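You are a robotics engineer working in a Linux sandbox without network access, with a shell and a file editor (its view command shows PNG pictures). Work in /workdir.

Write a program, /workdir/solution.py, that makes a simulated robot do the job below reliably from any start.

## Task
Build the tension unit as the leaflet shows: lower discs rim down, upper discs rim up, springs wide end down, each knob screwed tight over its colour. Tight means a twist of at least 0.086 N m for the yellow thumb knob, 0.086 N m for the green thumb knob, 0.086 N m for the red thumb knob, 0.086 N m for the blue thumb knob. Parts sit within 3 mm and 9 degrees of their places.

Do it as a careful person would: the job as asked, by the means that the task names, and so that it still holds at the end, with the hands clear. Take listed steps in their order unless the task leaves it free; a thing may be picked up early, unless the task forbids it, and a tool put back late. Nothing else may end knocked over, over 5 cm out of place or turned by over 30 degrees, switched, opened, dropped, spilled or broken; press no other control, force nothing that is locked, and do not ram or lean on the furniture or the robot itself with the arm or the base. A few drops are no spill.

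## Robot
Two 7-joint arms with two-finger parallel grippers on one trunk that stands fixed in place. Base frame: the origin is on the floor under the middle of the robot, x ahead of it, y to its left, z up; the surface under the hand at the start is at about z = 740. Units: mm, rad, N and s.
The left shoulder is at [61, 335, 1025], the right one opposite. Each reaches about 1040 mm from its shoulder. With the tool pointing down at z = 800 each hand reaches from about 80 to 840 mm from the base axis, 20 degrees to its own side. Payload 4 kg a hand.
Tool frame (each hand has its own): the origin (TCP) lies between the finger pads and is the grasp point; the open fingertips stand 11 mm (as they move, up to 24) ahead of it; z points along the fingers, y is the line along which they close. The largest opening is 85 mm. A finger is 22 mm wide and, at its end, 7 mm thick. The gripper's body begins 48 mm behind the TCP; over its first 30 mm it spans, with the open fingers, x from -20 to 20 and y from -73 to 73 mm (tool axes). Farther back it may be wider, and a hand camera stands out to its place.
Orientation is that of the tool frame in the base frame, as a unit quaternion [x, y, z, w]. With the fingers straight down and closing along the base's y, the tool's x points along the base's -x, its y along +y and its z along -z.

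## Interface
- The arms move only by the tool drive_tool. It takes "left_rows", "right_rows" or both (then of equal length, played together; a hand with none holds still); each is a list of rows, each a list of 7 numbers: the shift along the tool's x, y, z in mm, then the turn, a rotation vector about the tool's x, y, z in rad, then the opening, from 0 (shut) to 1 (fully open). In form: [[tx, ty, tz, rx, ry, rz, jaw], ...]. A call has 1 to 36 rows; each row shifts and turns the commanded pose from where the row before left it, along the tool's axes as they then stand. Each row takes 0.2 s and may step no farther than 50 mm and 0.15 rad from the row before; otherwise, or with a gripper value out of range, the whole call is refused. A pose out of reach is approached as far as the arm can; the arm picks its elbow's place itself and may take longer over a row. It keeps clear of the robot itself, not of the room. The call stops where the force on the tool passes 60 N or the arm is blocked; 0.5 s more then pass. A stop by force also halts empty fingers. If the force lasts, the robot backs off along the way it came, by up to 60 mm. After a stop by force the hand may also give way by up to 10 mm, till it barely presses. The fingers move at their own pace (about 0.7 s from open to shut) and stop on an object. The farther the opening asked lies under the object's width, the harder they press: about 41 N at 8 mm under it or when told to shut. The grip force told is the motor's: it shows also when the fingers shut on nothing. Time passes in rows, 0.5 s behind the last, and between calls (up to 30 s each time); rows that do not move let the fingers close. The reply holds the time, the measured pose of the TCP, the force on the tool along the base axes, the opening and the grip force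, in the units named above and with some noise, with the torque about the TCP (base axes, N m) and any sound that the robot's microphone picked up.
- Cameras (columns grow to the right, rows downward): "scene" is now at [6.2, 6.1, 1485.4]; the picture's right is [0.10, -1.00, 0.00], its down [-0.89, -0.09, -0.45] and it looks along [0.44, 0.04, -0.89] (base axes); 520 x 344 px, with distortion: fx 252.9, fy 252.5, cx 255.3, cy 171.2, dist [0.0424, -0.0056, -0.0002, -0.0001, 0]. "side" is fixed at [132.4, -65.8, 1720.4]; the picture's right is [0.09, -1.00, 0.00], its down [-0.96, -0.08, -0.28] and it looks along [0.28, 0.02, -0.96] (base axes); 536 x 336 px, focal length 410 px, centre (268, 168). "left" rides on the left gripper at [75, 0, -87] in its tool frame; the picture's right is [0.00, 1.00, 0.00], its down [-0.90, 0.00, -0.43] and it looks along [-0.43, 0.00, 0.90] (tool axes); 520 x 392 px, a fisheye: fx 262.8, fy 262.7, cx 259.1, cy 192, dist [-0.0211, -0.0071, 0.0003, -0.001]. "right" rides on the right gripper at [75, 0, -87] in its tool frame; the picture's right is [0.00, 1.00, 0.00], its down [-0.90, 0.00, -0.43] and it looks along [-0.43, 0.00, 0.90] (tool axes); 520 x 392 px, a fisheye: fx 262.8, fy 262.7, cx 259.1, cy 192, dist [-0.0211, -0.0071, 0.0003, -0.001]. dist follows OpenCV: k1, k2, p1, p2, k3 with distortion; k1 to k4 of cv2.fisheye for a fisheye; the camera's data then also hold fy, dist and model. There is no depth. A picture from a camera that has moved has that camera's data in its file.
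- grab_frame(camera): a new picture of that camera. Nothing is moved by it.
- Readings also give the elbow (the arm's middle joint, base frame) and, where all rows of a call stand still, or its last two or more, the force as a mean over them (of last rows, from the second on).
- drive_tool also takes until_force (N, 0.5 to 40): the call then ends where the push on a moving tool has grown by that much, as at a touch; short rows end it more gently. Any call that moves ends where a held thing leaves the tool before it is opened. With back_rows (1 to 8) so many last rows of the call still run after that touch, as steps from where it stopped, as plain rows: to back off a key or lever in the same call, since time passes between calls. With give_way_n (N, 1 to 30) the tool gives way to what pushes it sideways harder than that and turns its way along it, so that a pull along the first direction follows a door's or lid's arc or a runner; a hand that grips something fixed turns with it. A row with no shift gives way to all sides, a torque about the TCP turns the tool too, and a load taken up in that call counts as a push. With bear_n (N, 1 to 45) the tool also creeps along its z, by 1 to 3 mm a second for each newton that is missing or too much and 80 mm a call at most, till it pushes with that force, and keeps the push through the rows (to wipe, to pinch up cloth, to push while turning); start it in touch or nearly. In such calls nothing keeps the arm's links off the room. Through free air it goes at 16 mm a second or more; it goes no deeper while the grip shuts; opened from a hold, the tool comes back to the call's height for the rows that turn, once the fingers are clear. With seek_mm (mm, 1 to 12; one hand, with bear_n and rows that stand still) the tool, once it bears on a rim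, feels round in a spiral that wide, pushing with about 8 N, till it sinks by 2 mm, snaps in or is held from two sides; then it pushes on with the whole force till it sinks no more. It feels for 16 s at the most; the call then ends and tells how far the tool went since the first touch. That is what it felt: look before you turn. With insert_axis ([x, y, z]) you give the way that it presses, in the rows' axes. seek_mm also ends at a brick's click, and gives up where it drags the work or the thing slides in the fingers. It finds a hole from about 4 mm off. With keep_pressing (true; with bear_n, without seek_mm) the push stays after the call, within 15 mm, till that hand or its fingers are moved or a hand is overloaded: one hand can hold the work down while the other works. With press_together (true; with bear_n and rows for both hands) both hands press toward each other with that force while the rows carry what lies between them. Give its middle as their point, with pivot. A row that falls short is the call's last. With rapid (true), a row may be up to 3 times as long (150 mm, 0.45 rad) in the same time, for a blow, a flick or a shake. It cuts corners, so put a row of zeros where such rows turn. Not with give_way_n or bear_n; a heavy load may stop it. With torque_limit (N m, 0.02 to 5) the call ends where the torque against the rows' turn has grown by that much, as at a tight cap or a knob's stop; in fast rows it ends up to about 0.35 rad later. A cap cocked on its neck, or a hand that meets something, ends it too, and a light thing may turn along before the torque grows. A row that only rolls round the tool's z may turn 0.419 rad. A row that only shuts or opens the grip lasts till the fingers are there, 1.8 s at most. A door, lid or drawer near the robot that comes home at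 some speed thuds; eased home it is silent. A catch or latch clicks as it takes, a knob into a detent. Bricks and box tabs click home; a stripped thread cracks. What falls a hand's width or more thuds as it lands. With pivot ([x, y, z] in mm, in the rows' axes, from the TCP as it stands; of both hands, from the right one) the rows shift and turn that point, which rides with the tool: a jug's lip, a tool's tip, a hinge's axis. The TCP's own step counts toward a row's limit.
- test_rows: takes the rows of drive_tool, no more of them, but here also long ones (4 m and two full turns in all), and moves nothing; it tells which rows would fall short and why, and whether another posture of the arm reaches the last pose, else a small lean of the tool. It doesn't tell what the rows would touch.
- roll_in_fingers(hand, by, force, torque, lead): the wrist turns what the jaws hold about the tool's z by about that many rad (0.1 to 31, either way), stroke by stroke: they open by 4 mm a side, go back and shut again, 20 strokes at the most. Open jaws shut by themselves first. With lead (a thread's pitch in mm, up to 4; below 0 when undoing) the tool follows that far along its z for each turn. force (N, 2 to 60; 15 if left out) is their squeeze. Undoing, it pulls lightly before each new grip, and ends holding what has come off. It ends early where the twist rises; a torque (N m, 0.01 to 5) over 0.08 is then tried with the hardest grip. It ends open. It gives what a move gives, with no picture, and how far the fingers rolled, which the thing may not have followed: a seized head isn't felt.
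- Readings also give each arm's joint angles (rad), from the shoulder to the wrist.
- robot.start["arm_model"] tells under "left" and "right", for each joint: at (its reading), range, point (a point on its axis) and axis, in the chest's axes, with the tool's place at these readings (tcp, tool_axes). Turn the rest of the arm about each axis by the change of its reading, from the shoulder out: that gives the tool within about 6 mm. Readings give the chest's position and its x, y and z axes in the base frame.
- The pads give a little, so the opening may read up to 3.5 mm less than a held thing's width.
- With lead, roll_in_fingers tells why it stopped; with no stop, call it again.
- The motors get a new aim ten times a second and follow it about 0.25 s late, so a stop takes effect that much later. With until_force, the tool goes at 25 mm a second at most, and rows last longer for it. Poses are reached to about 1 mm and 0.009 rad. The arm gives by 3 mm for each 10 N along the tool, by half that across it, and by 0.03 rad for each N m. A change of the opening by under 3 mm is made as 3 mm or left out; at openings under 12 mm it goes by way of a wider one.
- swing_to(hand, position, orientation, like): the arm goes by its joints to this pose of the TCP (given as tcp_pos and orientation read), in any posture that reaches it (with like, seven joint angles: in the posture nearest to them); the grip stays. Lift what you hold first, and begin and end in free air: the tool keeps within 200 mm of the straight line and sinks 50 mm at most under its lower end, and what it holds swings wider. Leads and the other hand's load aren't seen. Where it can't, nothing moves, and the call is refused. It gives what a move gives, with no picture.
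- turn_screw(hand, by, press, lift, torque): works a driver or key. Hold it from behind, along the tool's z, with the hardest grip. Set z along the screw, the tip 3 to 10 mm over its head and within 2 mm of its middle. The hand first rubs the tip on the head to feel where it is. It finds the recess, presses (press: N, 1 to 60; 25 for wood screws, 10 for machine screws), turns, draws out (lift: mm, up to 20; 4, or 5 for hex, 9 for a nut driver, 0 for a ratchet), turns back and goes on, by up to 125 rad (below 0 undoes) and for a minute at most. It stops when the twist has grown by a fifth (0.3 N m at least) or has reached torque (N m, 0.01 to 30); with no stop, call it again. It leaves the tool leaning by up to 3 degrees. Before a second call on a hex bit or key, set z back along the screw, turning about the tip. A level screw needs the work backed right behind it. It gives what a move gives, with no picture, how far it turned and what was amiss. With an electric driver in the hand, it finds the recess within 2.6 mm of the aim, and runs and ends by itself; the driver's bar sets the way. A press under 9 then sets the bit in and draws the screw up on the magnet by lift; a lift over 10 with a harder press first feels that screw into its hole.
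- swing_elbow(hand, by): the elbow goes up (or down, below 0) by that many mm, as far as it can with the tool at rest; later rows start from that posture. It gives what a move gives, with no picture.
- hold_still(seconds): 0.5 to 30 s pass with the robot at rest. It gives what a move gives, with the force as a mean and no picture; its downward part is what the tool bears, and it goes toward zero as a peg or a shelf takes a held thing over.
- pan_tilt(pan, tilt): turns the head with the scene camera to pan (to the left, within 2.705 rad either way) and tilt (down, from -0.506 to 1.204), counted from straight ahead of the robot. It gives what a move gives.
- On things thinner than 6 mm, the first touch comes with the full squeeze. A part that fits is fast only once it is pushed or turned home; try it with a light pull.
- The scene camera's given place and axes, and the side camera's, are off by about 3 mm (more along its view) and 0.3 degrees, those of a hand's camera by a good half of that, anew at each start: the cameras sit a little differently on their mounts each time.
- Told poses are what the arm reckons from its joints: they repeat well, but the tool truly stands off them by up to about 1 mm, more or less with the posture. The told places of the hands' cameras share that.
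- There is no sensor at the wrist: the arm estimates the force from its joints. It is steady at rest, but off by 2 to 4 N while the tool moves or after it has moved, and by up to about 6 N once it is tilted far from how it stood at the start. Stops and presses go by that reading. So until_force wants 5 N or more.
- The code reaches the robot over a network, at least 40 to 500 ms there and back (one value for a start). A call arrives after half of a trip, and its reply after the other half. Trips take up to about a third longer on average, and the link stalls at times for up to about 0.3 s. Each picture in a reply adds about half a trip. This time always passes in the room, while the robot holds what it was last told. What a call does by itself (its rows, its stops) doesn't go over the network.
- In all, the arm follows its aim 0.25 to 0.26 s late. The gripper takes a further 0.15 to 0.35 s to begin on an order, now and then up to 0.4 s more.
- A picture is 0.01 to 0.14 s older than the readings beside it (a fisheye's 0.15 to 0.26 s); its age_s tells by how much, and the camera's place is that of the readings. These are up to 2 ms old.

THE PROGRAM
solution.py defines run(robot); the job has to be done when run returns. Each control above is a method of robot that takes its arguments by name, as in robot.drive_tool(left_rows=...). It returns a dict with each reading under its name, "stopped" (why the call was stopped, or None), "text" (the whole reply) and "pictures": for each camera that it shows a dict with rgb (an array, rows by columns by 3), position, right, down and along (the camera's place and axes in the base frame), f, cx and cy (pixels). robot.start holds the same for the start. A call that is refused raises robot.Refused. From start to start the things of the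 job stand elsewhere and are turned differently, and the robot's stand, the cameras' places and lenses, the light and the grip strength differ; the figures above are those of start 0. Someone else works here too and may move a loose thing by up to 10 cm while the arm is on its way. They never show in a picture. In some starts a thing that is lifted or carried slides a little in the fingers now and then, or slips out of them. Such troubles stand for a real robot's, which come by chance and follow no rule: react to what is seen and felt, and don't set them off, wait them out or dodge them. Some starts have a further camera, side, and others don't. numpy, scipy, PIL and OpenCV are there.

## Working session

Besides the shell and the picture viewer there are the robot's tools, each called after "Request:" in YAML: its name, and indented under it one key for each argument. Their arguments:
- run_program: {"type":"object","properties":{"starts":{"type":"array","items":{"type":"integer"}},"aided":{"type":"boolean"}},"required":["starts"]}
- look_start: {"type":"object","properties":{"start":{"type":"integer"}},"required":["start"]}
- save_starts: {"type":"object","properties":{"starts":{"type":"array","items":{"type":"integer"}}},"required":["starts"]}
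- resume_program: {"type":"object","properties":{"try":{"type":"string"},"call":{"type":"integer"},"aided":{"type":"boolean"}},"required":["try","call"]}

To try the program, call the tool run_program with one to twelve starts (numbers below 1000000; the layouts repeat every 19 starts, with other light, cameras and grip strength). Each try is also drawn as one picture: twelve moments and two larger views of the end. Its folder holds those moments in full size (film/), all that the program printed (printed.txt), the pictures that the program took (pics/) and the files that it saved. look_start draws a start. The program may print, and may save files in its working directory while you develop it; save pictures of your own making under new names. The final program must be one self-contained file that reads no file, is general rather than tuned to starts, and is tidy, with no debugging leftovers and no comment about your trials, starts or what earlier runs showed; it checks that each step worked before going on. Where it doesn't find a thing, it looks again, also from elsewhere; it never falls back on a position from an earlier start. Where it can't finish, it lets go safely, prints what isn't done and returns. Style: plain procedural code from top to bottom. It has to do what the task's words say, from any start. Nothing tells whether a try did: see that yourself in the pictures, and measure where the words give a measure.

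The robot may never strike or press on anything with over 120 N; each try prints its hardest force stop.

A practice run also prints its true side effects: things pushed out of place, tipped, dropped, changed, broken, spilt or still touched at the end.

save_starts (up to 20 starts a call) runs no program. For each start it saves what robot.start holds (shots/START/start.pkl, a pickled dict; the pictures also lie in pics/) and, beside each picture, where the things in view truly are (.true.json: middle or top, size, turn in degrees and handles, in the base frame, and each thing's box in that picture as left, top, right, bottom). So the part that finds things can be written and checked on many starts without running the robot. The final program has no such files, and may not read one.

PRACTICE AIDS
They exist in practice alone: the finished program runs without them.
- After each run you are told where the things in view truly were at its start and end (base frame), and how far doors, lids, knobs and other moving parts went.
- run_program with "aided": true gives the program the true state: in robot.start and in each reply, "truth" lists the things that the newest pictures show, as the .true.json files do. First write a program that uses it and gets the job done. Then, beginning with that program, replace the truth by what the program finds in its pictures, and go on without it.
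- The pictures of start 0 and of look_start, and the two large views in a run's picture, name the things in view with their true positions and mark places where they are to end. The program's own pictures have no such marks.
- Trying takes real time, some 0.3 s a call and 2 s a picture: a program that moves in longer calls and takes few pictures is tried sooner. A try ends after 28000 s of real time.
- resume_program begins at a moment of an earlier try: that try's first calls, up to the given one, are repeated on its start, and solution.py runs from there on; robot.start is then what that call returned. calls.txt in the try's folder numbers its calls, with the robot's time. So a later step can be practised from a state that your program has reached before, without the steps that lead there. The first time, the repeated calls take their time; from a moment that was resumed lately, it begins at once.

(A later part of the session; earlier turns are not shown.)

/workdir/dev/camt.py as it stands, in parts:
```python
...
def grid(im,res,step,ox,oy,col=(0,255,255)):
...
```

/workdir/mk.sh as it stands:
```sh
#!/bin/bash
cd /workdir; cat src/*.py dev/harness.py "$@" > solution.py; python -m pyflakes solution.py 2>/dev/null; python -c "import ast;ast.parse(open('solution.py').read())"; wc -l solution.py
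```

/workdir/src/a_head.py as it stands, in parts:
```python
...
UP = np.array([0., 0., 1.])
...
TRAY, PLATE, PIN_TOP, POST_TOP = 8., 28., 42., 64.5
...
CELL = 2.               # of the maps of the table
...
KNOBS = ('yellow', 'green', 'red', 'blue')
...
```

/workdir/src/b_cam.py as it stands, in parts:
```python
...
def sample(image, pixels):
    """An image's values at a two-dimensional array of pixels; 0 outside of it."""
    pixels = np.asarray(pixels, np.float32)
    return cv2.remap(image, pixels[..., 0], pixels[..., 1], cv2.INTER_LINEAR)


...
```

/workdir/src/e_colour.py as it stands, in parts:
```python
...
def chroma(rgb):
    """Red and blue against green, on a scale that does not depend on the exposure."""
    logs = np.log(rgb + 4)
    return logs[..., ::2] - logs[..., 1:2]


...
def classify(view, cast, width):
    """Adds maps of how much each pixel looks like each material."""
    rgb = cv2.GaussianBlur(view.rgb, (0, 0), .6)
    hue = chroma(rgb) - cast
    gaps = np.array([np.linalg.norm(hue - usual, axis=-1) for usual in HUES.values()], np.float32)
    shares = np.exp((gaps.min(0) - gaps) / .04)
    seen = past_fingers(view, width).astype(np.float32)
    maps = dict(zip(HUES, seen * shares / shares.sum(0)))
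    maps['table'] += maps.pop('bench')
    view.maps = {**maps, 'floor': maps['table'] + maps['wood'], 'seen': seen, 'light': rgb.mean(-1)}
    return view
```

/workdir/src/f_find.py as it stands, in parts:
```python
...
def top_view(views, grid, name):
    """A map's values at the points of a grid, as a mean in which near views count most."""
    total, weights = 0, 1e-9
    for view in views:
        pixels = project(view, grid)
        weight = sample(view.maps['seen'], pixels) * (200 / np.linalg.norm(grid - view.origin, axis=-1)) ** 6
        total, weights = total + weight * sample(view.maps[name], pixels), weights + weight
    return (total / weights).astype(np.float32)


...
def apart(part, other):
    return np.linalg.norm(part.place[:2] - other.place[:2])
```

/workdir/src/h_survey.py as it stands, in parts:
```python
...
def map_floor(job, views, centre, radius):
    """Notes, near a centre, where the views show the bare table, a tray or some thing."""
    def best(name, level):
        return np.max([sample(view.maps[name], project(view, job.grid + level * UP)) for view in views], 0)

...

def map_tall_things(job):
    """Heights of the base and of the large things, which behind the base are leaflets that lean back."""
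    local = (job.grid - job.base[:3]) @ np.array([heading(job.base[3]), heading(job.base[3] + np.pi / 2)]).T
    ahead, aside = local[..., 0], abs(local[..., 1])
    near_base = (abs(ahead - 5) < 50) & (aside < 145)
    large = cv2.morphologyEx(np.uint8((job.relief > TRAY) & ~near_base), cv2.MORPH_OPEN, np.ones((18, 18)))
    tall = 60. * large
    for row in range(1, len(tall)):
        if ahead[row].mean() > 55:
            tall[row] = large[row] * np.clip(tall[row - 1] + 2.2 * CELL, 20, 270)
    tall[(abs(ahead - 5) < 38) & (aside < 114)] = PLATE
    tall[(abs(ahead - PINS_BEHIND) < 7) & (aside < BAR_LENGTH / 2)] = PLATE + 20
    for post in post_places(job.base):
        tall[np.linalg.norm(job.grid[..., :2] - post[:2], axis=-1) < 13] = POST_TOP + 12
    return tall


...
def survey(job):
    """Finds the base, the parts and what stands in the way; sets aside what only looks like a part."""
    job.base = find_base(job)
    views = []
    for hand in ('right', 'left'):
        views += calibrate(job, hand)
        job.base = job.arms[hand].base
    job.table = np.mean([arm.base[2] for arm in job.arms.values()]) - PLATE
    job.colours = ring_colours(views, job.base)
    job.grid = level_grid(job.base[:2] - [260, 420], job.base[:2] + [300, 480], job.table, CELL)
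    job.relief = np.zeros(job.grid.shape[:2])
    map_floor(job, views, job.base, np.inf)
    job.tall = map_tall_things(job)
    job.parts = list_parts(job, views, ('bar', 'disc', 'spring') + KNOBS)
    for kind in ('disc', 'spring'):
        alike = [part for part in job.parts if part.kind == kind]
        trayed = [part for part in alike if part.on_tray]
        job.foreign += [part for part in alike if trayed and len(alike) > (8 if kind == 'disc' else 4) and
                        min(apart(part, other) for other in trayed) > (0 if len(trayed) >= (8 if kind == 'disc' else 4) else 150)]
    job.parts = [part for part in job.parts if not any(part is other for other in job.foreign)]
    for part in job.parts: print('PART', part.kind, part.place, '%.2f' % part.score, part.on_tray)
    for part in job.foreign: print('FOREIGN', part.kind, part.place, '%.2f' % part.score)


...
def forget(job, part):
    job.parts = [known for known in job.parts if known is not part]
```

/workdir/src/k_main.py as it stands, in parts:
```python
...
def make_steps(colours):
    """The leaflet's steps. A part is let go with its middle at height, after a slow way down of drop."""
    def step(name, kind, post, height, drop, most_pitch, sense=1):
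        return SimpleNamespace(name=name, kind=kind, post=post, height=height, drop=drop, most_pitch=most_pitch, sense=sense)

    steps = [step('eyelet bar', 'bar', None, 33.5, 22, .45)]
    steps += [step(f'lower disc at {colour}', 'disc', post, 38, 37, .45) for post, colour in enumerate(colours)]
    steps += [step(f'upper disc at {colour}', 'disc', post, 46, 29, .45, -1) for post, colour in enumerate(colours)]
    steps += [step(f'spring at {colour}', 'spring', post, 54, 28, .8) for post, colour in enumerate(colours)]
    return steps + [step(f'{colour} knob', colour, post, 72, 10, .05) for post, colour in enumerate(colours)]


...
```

View /workdir/v/a.png

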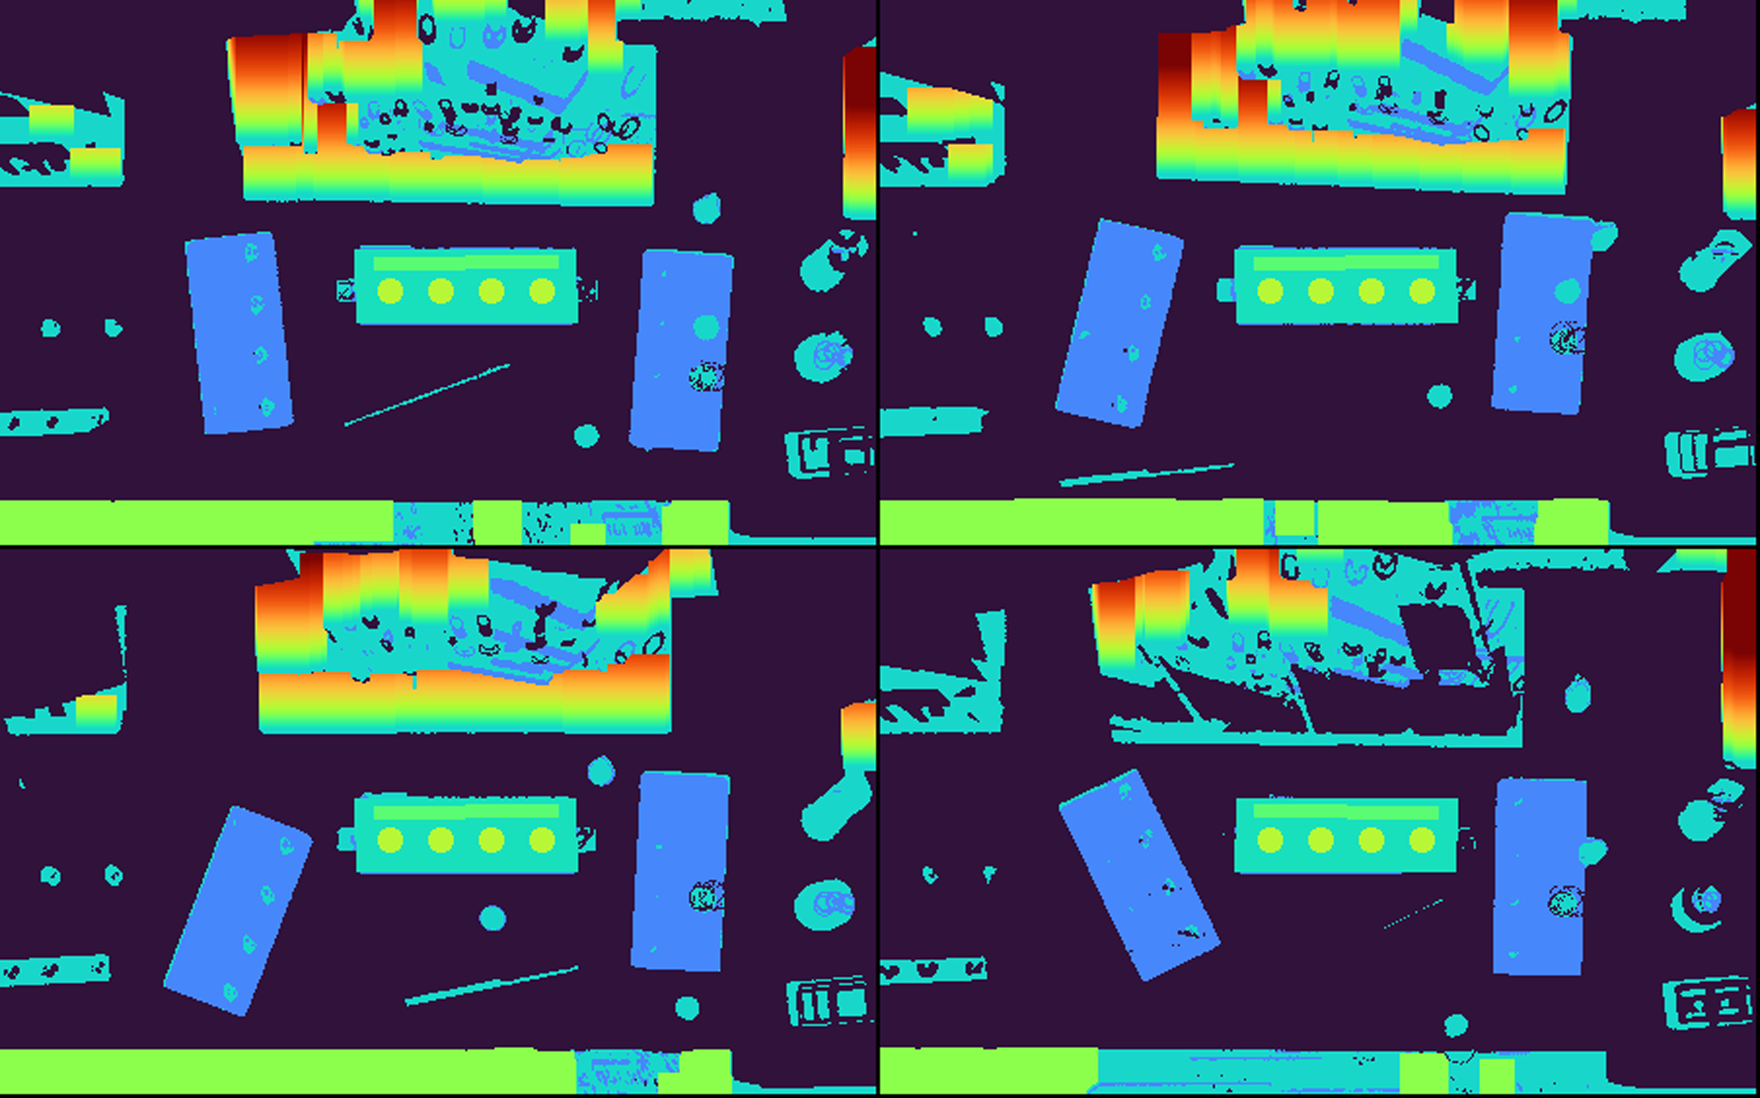

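```bash
cd /workdir && python - <<'E'
p='/workdir/src/e_colour.py'
s=open(p).read()
s=s.replace("    hue = chroma(rgb) - cast\n","    hue = (chroma(rgb) - cast) * np.clip((250 - rgb.min(-1, keepdims=True)) / 50, 0, 1)\n")
s=s.replace('''"""Adds maps of how much each pixel looks like each material."""''','''"""Adds maps of how much each pixel looks like each material; glaring white counts as metal."""''')
open(p,'w').write(s)
p='/workdir/src/h_survey.py'
s=open(p).read()
a=s.index("    def best(name, level):"); b=s.index("def map_tall_things")
s=s[:a]+'''    seen, table = top_view(views, job.grid, 'seen'), top_view(views, job.grid, 'table')
    wood = top_view(views, job.grid + TRAY * UP, 'wood')
    fresh = (seen > .9) & (np.linalg.norm(job.grid[..., :2] - centre[:2], axis=-1) < radius)
    job.relief[fresh] = np.where(table > .35, 0, np.where(wood > .35, TRAY, 25))[fresh]


'''+s[b:]
a=s.index("    near_base = "); b=s.index("    tall[(abs(ahead - 5) < 38)")
s=s[:a]+'''    feet = cv2.morphologyEx(np.uint8((job.relief > TRAY) & (ahead > 55)), cv2.MORPH_OPEN, np.ones((9, 41)))
    tall = np.minimum(2.2 * CELL * np.maximum.accumulate(feet).cumsum(0), 270)
'''+s[b:]
s=s.replace('"""Heights of the base and of the large things, which behind the base are leaflets that lean back."""','"""Heights of the base and of the wide things behind it, which are leaflets that lean back."""')
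a=s.index("    for kind in ('disc', 'spring'):"); b=s.index("    for part in job.parts: print")
s=s[:a]+'''    for kind, count in (('disc', 8), ('spring', 4), *zip(KNOBS, [1] * 4)):
        alike = [part for part in job.parts if part.kind == kind]
        trayed = [part for part in alike if part.on_tray and count > 1]
        alike.sort(key=lambda part: min((apart(part, other) for other in trayed), default=0) / 500 - part.score)
        for part in alike[count:]:
            forget(job, part)
            job.foreign.append(part)
'''+s[b:]
open(p,'w').write(s)
p='/workdir/src/k_main.py'
s=open(p).read()
s=s.replace("72, 10, .05)","72, 10, .09)")
open(p,'w').write(s)
E
./mk.sh; cd dev; python t22.py 2>&1 | cut -c1-190 | grep  "knob\|PART blue\|PART spr\|bar"
```

```text
1095 solution.py
PART bar [409.78 132.79 744.7 ] 0.92 False
PART spring [349.78 -91.21 751.7 ] 0.67 False
PART spring [ 429.78 -103.21  751.7 ] 0.77 True
PART spring [ 481.78 -107.21  751.7 ] 0.78 True
PART spring [ 533.78 -109.21  751.7 ] 0.78 True
PART blue [ 425.78 -151.21  751.7 ] 0.81 True
   bar [427.23  82.45 749.7  390.99 179.66 750.78] 103.75670384548609
eyelet bar left 6.7 [409.11 131.05 766.24   1.93   0.     0.  ] (np.float64(3.0557992947294563), array([544.78,  90.85, 794.37,   1.57,   0.  ,   0.  ])) 0.05s
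yellow knob left 3.5 [ 477.78 -153.21  772.7     1.34    0.      0.  ] (np.float64(0.18), array([515.6 , 168.79, 832.87,  -0.23,   0.  ,   0.  ])) 0.44s
green knob left 1.9 [367.78 -31.21 769.2    0.29   0.     0.  ] (np.float64(0.18), array([515.72, 116.79, 829.37,  -0.32,   0.  ,   0.  ])) 0.45s
red knob left 2.2 [ 599.16 -156.88  769.19   -0.49    0.04   -0.02] (np.float64(0.18), array([515.2 ,  65.07, 829.36,  -0.41,   0.04,  -0.02])) 0.37s
blue knob left 3.9 [ 425.78 -151.21  772.7     1.53    0.      0.  ] (np.float64(0.18), array([515.96,  12.79, 832.87,  -0.49,   0.  ,   0.  ])) 0.45s
PART bar [381.75 235.64 744.77] 0.91 False
PART spring [ 463.75 -130.36  751.77] 0.81 True
PART spring [ 517.75 -136.36  751.77] 0.80 True
PART spring [ 567.75 -136.36  751.77] 0.78 True
PART spring [ 621.75 -142.36  751.77] 0.81 True
PART blue [ 513.75 -182.36  751.77] 0.81 True
   bar [386.1  186.54 751.05 374.28 289.91 749.77] 104.05152183500972
eyelet bar left 7.6 [380.19 238.22 766.41   1.68   0.     0.  ] (np.float64(3.111173137631856), array([594.75,  39.67, 794.26,   1.57,   0.  ,   0.  ])) 0.05s
yellow knob right 2.9 [ 565.75 -184.36  772.77   -1.52    0.      0.  ] (np.float64(0.18), array([567.23, 118.35, 832.78,   0.61,   0.  ,   0.  ])) 0.34s
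green knob right 0.4 [457.75 -54.36 769.27   0.49   0.     0.  ] (np.float64(0.18), array([567.24,  66.35, 829.28,   0.55,   0.  ,   0.  ])) 0.44s
red knob right 23.7 [ 617.75 -222.36  769.27   -0.05    0.      0.  ] (np.float64(0.18), array([567.25,  14.35, 829.28,   0.48,   0.  ,   0.  ])) 0.26s
blue knob right 3.1 [ 513.75 -182.36  772.77   -1.62    0.      0.  ] (np.float64(0.18), array([567.26, -37.65, 832.78,   0.41,   0.  ,   0.  ])) 0.41s
PART bar [570.64  63.37 745.38] 0.94 False
PART spring [ 604.64 -100.63  752.38] 0.79 True
PART spring [ 656.64 -104.63  752.38] 0.76 True
PART spring [ 708.64 -104.63  752.38] 0.79 True
PART spring [ 760.64 -108.63  752.38] 0.76 True
PART blue [ 654.64 -150.63  752.38] 0.82 True
   bar [581.38  14.03 750.38 560.06 115.56 750.38] 103.75030120014476
eyelet bar left 9.6 [570.38  66.44 766.31   1.78   0.02  -0.08] (np.float64(2.871159139640932), array([745.64,  91.09, 795.43,   1.57,   0.  ,  -0.08])) 0.05s
yellow knob left 1.7 [636.64  61.37 769.88  -0.19   0.     0.  ] (np.float64(0.18), array([716.52, 167.37, 830.5 ,  -0.13,   0.  ,   0.  ])) 0.37s
green knob left 0.4 [ 544.64 -134.63  769.88   -0.65    0.      0.  ] (np.float64(0.18), array([716.6 , 115.37, 830.5 ,  -0.2 ,   0.  ,   0.  ])) 0.41s
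red knob right 80.2 [781.65 -47.27 769.1   -0.27   0.29  -0.08] (inf, None) 0.07s
blue knob right 10.7 [ 654.72 -152.03  774.18   -1.51   -0.      0.08] (np.float64(4.665000000000001), array([715.04,  10.82, 833.56,  -2.63,   0.07,   0.04])) 0.23s
PART bar [363.64 126.42 745.04] 0.90 False
PART spring [349.64 -29.58 752.04] 0.77 True
PART spring [401.64 -31.58 752.04] 0.75 True
PART spring [455.64 -37.58 752.04] 0.76 True
PART spring [505.64 -35.58 752.04] 0.77 True
PART blue [399.64 -81.58 752.04] 0.79 True
   bar [387.05  77.17 750.04 340.69 170.67 751.53] 104.37130369874063
eyelet bar left 6.9 [363.87 123.92 766.78   2.03   0.     0.  ] (np.float64(2.981734059811291), array([494.64, 140.39, 795.15,   1.57,   0.  ,   0.  ])) 0.05s
yellow knob left 20.7 [ 451.64 -109.58  769.54   -0.6     0.      0.  ] (np.float64(0.18), array([465.72, 218.42, 830.15,  -0.16,   0.  ,   0.  ])) 0.47s
green knob left 1.1 [279.64  28.42 769.54  -0.31   0.     0.  ] (np.float64(0.18), array([465.67, 166.42, 830.15,  -0.27,   0.  ,   0.  ])) 0.46s
red knob left 1.7 [609.64 -99.58 769.54  -0.16   0.     0.  ] (np.float64(0.18), array([465.62, 114.42, 830.15,  -0.38,   0.  ,   0.  ])) 0.42s
blue knob left 3.9 [399.64 -81.58 773.04   1.57   0.     0.  ] (np.float64(0.18), array([465.57,  62.42, 833.65,  -0.47,   0.  ,   0.  ])) 0.47s
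```

View /workdir/v/a.png

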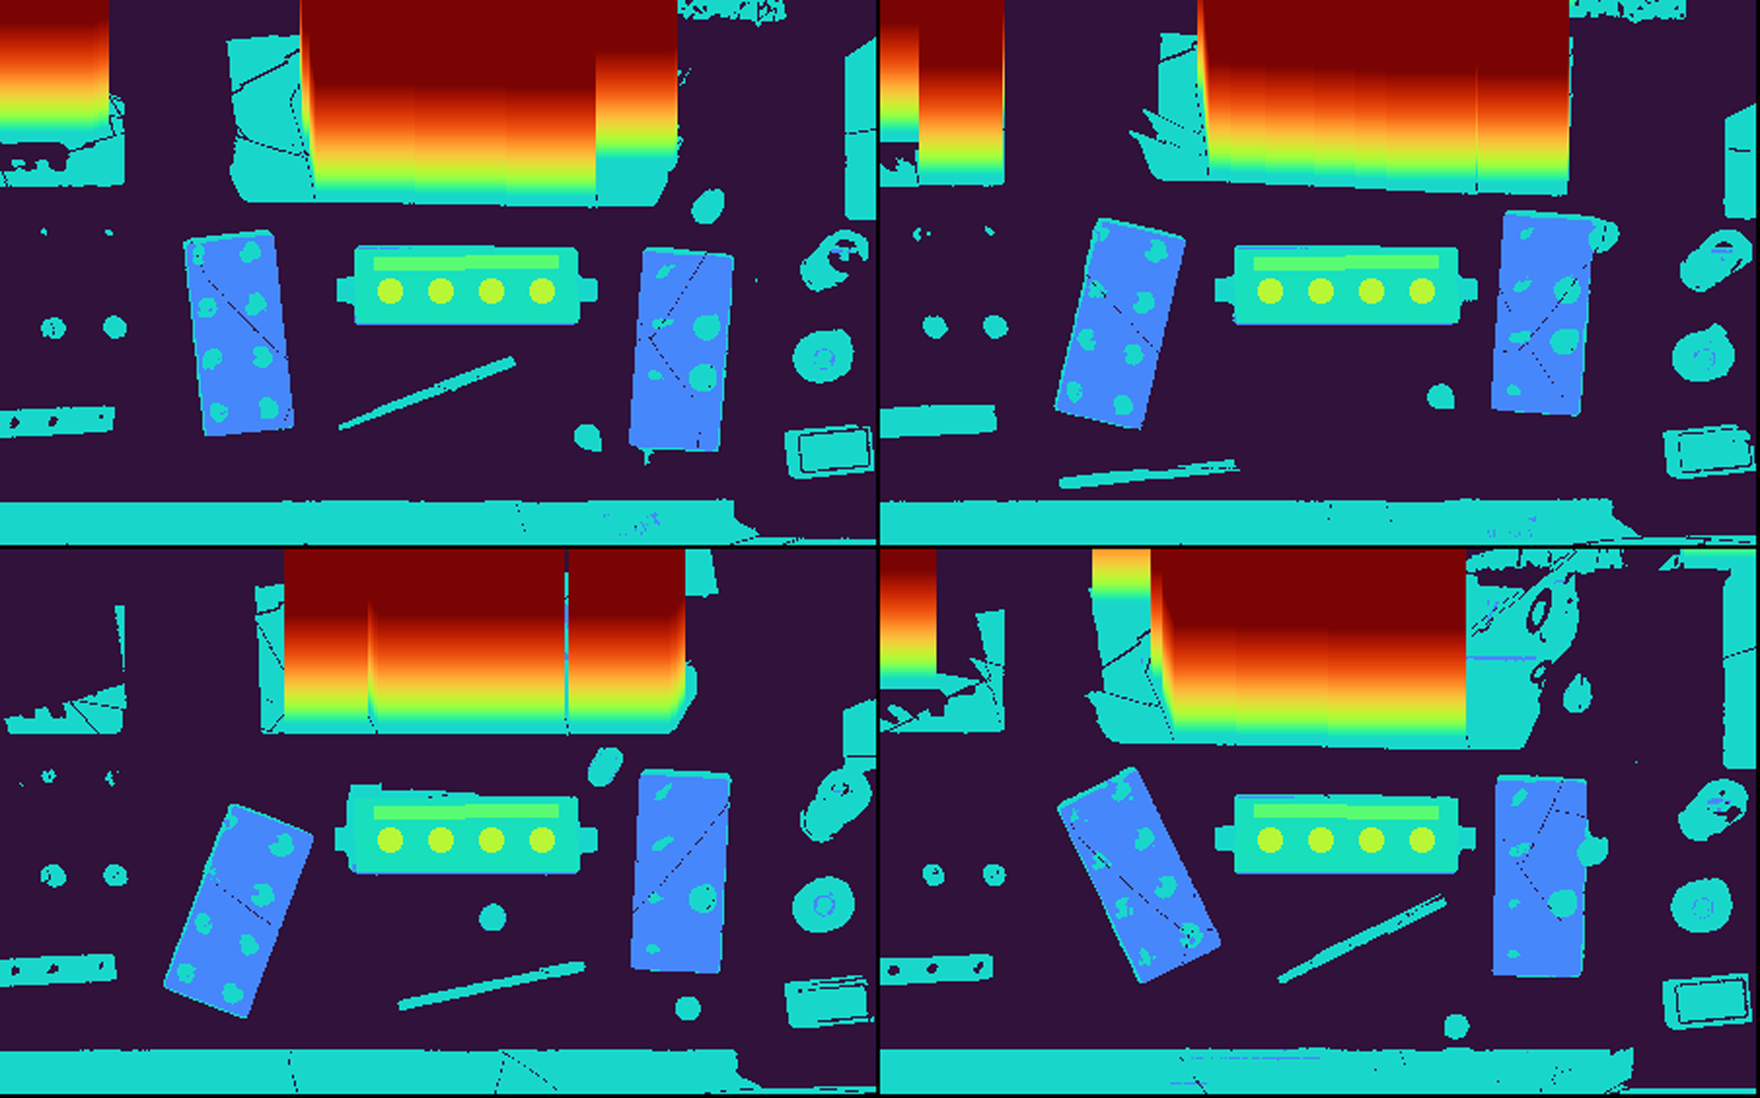

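```bash
cd /workdir && python - <<'E'
p='/workdir/src/f_find.py'
s=open(p).read()
s=s.replace("weight = sample(view.maps['seen'], pixels) * (200","weight = (sample(view.maps['seen'], pixels) > .99) * (200")
open(p,'w').write(s)
p='/workdir/src/h_survey.py'
s=open(p).read()
s=s.replace("def map_tall_things(job):","def map_tall_things(job, views):").replace("map_tall_things(job)\n","map_tall_things(job, views)\n")
s=s.replace("    feet = cv2.morphologyEx(np.uint8((job.relief > TRAY) & (ahead > 55)), cv2.MORPH_OPEN, np.ones((9, 41)))\n",
"""    covered = (job.relief > TRAY) & (np.max([top_view([view], job.grid, 'table') for view in views], 0) < .5)
    feet = cv2.morphologyEx(np.uint8(covered & (ahead > 55)), cv2.MORPH_OPEN, np.ones((7, 31)))
""")
open(p,'w').write(s)
E
./mk.sh; cd dev; python t22.py 2>&1 | cut -c1-190 | grep  "red knob"
```

```text
1096 solution.py
red knob left 5.6 [ 599.08 -157.14  769.19   -0.1     0.04   -0.  ] (np.float64(0.18), array([515.2 ,  65.07, 829.36,  -0.41,   0.04,  -0.02])) 0.35s
red knob right 23.7 [ 617.75 -222.36  769.27   -0.05    0.      0.  ] (np.float64(0.18), array([567.25,  14.35, 829.28,   0.48,   0.  ,   0.  ])) 0.26s
red knob right 80.2 [781.65 -47.27 769.1   -0.27   0.29  -0.08] (inf, None) 0.06s
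red knob left 11.8 [609.64 -99.58 769.54   0.75   0.     0.  ] (np.float64(0.18), array([465.62, 114.42, 830.15,  -0.38,   0.  ,   0.  ])) 0.39s
```

View /workdir/v/a.png

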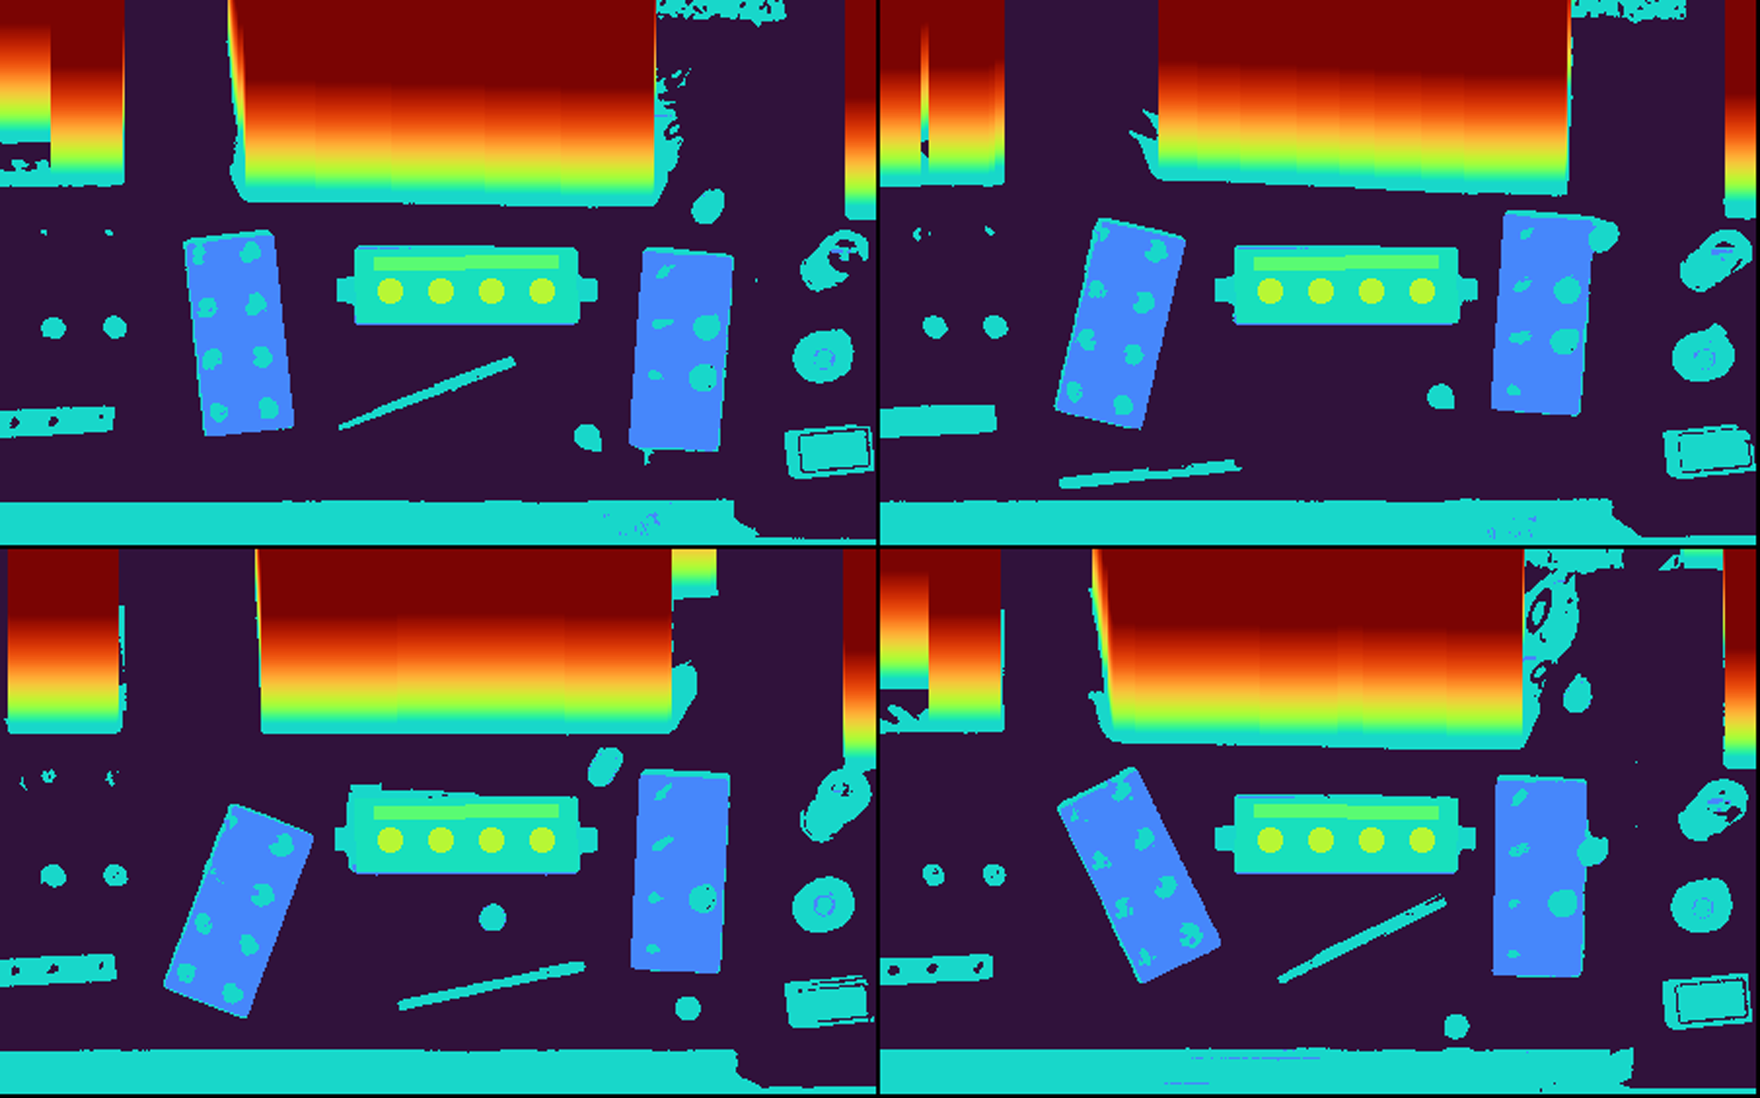

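Request:
run_program:
  starts: [0,4,7]

```text
start 0: the program ran to its end; ended at 441 s after 213 calls; force stops 0; side effects: none; picture: runs/015_start0/film.png
truly, at the start (base frame, mm): eyelet bar middle [335.0, 173.0, 750.0], turned -81.0 degrees; tension disc middle [406.0, 208.0, 758.0], turned 78.0 degrees; tension disc middle [416.0, 257.0, 761.0], turned 78.0 degrees; tension spring middle [392.0, -196.0, 757.0], turned -87.0 degrees; tension disc middle [457.0, 198.0, 758.0], turned 78.0 degrees; tension disc middle [467.0, 246.0, 761.0], turned 78.0 degrees; tension spring middle [444.0, -194.0, 757.0], turned -87.0 degrees; tension disc middle [508.0, 187.0, 758.0], turned 78.0 degrees; tension disc middle [518.0, 236.0, 761.0], turned 78.0 degrees; tension spring middle [496.0, -191.0, 757.0], turned -87.0 degrees; tension disc middle [559.0, 177.0, 758.0], turned 78.0 degrees; tension disc middle [569.0, 226.0, 761.0], turned 78.0 degrees; tension spring middle [548.0, -189.0, 757.0], turned -87.0 degrees; yellow thumb knob middle [498.0, -241.0, 757.0], turned -87.0 degrees; green thumb knob middle [440.0, -83.0, 749.0], turned -175.0 degrees; red thumb knob middle [595.0, -21.0, 749.0], turned -179.0 degrees
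truly, at the end (base frame, mm): eyelet bar middle [546.0, -10.0, 778.0], turned -90.0 degrees; tension disc middle [517.0, -88.0, 775.0], turned -6.0 degrees; tension disc middle [517.0, -88.0, 780.0], turned -5.0 degrees; tension spring middle [379.0, 43.0, 749.0], turned -82.0 degrees; tension disc middle [518.0, -36.0, 775.0], turned 81.0 degrees; tension disc middle [518.0, -36.0, 780.0], turned -10.0 degrees; tension spring middle [516.0, 16.0, 788.0], turned 39.0 degrees; tension disc middle [517.0, 17.0, 775.0], turned 2.0 degrees; tension disc middle [517.0, 16.0, 780.0], turned 17.0 degrees; tension spring middle [496.0, -191.0, 757.0], turned -87.0 degrees; tension disc middle [517.0, 68.0, 775.0], turned 88.0 degrees; tension disc middle [517.0, 68.0, 780.0], turned -1.0 degrees; tension spring middle [517.0, 67.0, 788.0], turned -69.0 degrees; yellow thumb knob middle [498.0, -241.0, 757.0], turned -87.0 degrees; green thumb knob middle [441.0, -83.0, 749.0], turned -176.0 degrees; red thumb knob middle [595.0, -21.0, 749.0], turned -179.0 degrees
-1.6] Tz -0.03 q7 2.361 
   #212 pic right t=None
   near (array([-78., -10.,   0.]), 0.52)
Not done: it did not work in many attempts
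   #213 t=440.6 drive r n=20  [290.2, -590.0, 1010.9] yaw -1.439 z(-0.004 0.001) op 26.8 g 0.1 F [-0.4, -2.0, 1.3] Tz 0.09 q7 1.782 
cpu 37.5
....................................................................................................
....................................................................................................
....................................................................................................
....................................................................................................
....................................................................................................
....................................................................................................
....................................................................................................
....................................................................................................
....................................................................................................
....................................................................................................
....................................................................................................
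....................................................................................................
....................................................................................................
....................................................................................................
....................................................................................................
....................................................................................................
....................................................................................................
....................................................................................................
....................................................................................................
....................................................................................................
....................................................................................................
....................................................................................................

start 4: the program ran to its end; ended at 908 s after 412 calls; force stops 0; side effects: none; picture: runs/015_start4/film.png
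truly, at the start (base frame, mm): eyelet bar middle [410.0, 131.0, 750.0], turned -70.0 degrees; tension disc middle [397.0, 290.0, 758.0], turned 96.0 degrees; tension disc middle [392.0, 339.0, 761.0], turned 96.0 degrees; tension spring middle [346.0, -92.0, 746.0], turned 99.0 degrees; tension disc middle [449.0, 295.0, 758.0], turned 96.0 degrees; tension disc middle [443.0, 345.0, 761.0], turned 96.0 degrees; tension spring middle [431.0, -102.0, 757.0], turned -95.0 degrees; tension disc middle [500.0, 301.0, 758.0], turned 96.0 degrees; tension disc middle [495.0, 350.0, 761.0], turned 96.0 degrees; tension spring middle [483.0, -106.0, 757.0], turned -95.0 degrees; tension disc middle [552.0, 306.0, 758.0], turned 96.0 degrees; tension disc middle [547.0, 356.0, 761.0], turned 96.0 degrees; tension spring middle [534.0, -110.0, 757.0], turned -95.0 degrees; yellow thumb knob middle [479.0, -156.0, 757.0], turned -95.0 degrees; green thumb knob middle [367.0, -33.0, 749.0], turned -175.0 degrees; red thumb knob middle [599.0, -156.0, 749.0], turned 44.0 degrees
truly, at the end (base frame, mm): eyelet bar middle [545.0, 90.0, 778.0], turned -90.0 degrees; tension disc middle [517.0, 168.0, 775.0], turned -11.0 degrees; tension disc middle [517.0, 168.0, 780.0], turned -11.0 degrees; tension spring middle [517.0, 169.0, 788.0], turned 65.0 degrees; tension disc middle [517.0, 117.0, 775.0], turned 91.0 degrees; tension disc middle [517.0, 116.0, 780.0], turned -21.0 degrees; tension spring middle [516.0, 116.0, 788.0], turned -77.0 degrees; tension disc middle [517.0, 64.0, 775.0], turned -8.0 degrees; tension disc middle [517.0, 64.0, 780.0], turned -8.0 degrees; tension spring middle [517.0, 12.0, 788.0], turned -47.0 degrees; tension disc middle [517.0, 12.0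, 775.0], turned 88.0 degrees; tension disc middle [517.0, 12.0, 780.0], turned -13.0 degrees; tension spring middle [516.0, 64.0, 788.0], turned -110.0 degrees; yellow thumb knob middle [517.0, 168.0, 806.0], turned -33.0 degrees; green thumb knob middle [517.0, 116.0, 806.0], turned 156.0 degrees; red thumb knob middle [517.0, 64.0, 806.0], turned 117.0 degrees
411 t=901.3 drive r n=1  [516.5, 11.9, 827.1] yaw 1.630 z(0.010 0.013) op 32.8 g 0.0 F [-1.0, 2.2, -0.9] Tz -0.04 q7 -1.566 
ALL DONE
   #412 t=908.0 drive r n=30  [292.1, -590.9, 1009.6] yaw -1.443 z(-0.002 0.004) op 32.8 g 0.1 F [-0.4, 2.8, -1.3] Tz -0.01 q7 2.628 
cpu 38.9
....................................................................................................
....................................................................................................
....................................................................................................
....................................................................................................
....................................................................................................
....................................................................................................
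....................................................................................................
....................................................................................................
....................................................................................................
....................................................................................................
....................................................................................................
....................................................................................................
....................................................................................................
....................................................................................................
....................................................................................................
....................................................................................................
....................................................................................................
....................................................................................................
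....................................................................................................
....................................................................................................
....................................................................................................
....................................................................................................

start 7: the program ran to its end; ended at 848 s after 358 calls; force stops 0; side effects: none; picture: runs/015_start7/film.png
truly, at the start (base frame, mm): eyelet bar middle [381.0, 238.0, 750.0], turned -83.0 degrees; tension disc middle [450.0, 265.0, 758.0], turned 77.0 degrees; tension disc middle [462.0, 313.0, 761.0], turned 77.0 degrees; tension spring middle [466.0, -130.0, 757.0], turned -94.0 degrees; tension disc middle [501.0, 253.0, 758.0], turned 77.0 degrees; tension disc middle [512.0, 301.0, 761.0], turned 77.0 degrees; tension spring middle [518.0, -134.0, 757.0], turned -94.0 degrees; tension disc middle [551.0, 241.0, 758.0], turned 77.0 degrees; tension disc middle [563.0, 289.0, 761.0], turned 77.0 degrees; tension spring middle [570.0, -138.0, 757.0], turned -94.0 degrees; tension disc middle [602.0, 229.0, 758.0], turned 77.0 degrees; tension disc middle [614.0, 277.0, 761.0], turned 77.0 degrees; tension spring middle [621.0, -141.0, 757.0], turned -94.0 degrees; yellow thumb knob middle [566.0, -187.0, 757.0], turned -94.0 degrees; green thumb knob middle [458.0, -56.0, 749.0], turned 164.0 degrees; red thumb knob middle [618.0, -223.0, 753.0], turned -94.0 degrees
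truly, at the end (base frame, mm): eyelet bar middle [596.0, 40.0, 778.0], turned -90.0 degrees; tension disc middle [567.0, -37.0, 775.0], turned 80.0 degrees; tension disc middle [567.0, -37.0, 780.0], turned 71.0 degrees; tension spring middle [566.0, 118.0, 788.0], turned 166.0 degrees; tension disc middle [566.0, 14.0, 775.0], turned 0.0 degrees; tension disc middle [567.0, 14.0, 780.0], turned -108.0 degrees; tension spring middle [567.0, 67.0, 788.0], turned 169.0 degrees; tension disc middle [567.0, 67.0, 775.0], turned 74.0 degrees; tension disc middle [566.0, 66.0, 780.0], turned -6.0 degrees; tension spring middle [567.0, -39.0, 788.0], turned -98.0 degrees; tension disc middle [567.0, 118.0, 775.0], turned 73.0 degrees; tension disc middle [567.0, 119.0, 780.0], turned -1.0 degrees; tension spring middle [566.0, 14.0, 788.0], turned -116.0 degrees; yellow thumb knob middle [567.0, 118.0, 811.0], turned 61.0 degrees; green thumb knob middle [567.0, 66.0, 808.0], turned 161.0 degrees; red thumb knob middle [567.0, 14.0, 808.0], turned -101.0 degrees
 #357 t=842.9 drive r n=1  [566.8, -38.0, 826.8] yaw -1.568 z(0.001 0.016) op 33.3 g 0.1 F [1.7, -0.5, 2.3] Tz -0.03 q7 0.96 
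ALL DONE
   #358 t=847.6 drive r n=19  [289.3, -589.6, 1009.7] yaw -1.446 z(-0.003 -0.000) op 33.3 g 0.0 F [0.7, -0.1, 1.2] Tz 0.09 q7 2.552 
cpu 33.8
....................................................................................................
....................................................................................................
....................................................................................................
....................................................................................................
....................................................................................................
....................................................................................................
....................................................................................................
....................................................................................................
....................................................................................................
....................................................................................................
....................................................................................................
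....................................................................................................
....................................................................................................
....................................................................................................
....................................................................................................
....................................................................................................
....................................................................................................
....................................................................................................
....................................................................................................
....................................................................................................
....................................................................................................
....................................................................................................
```

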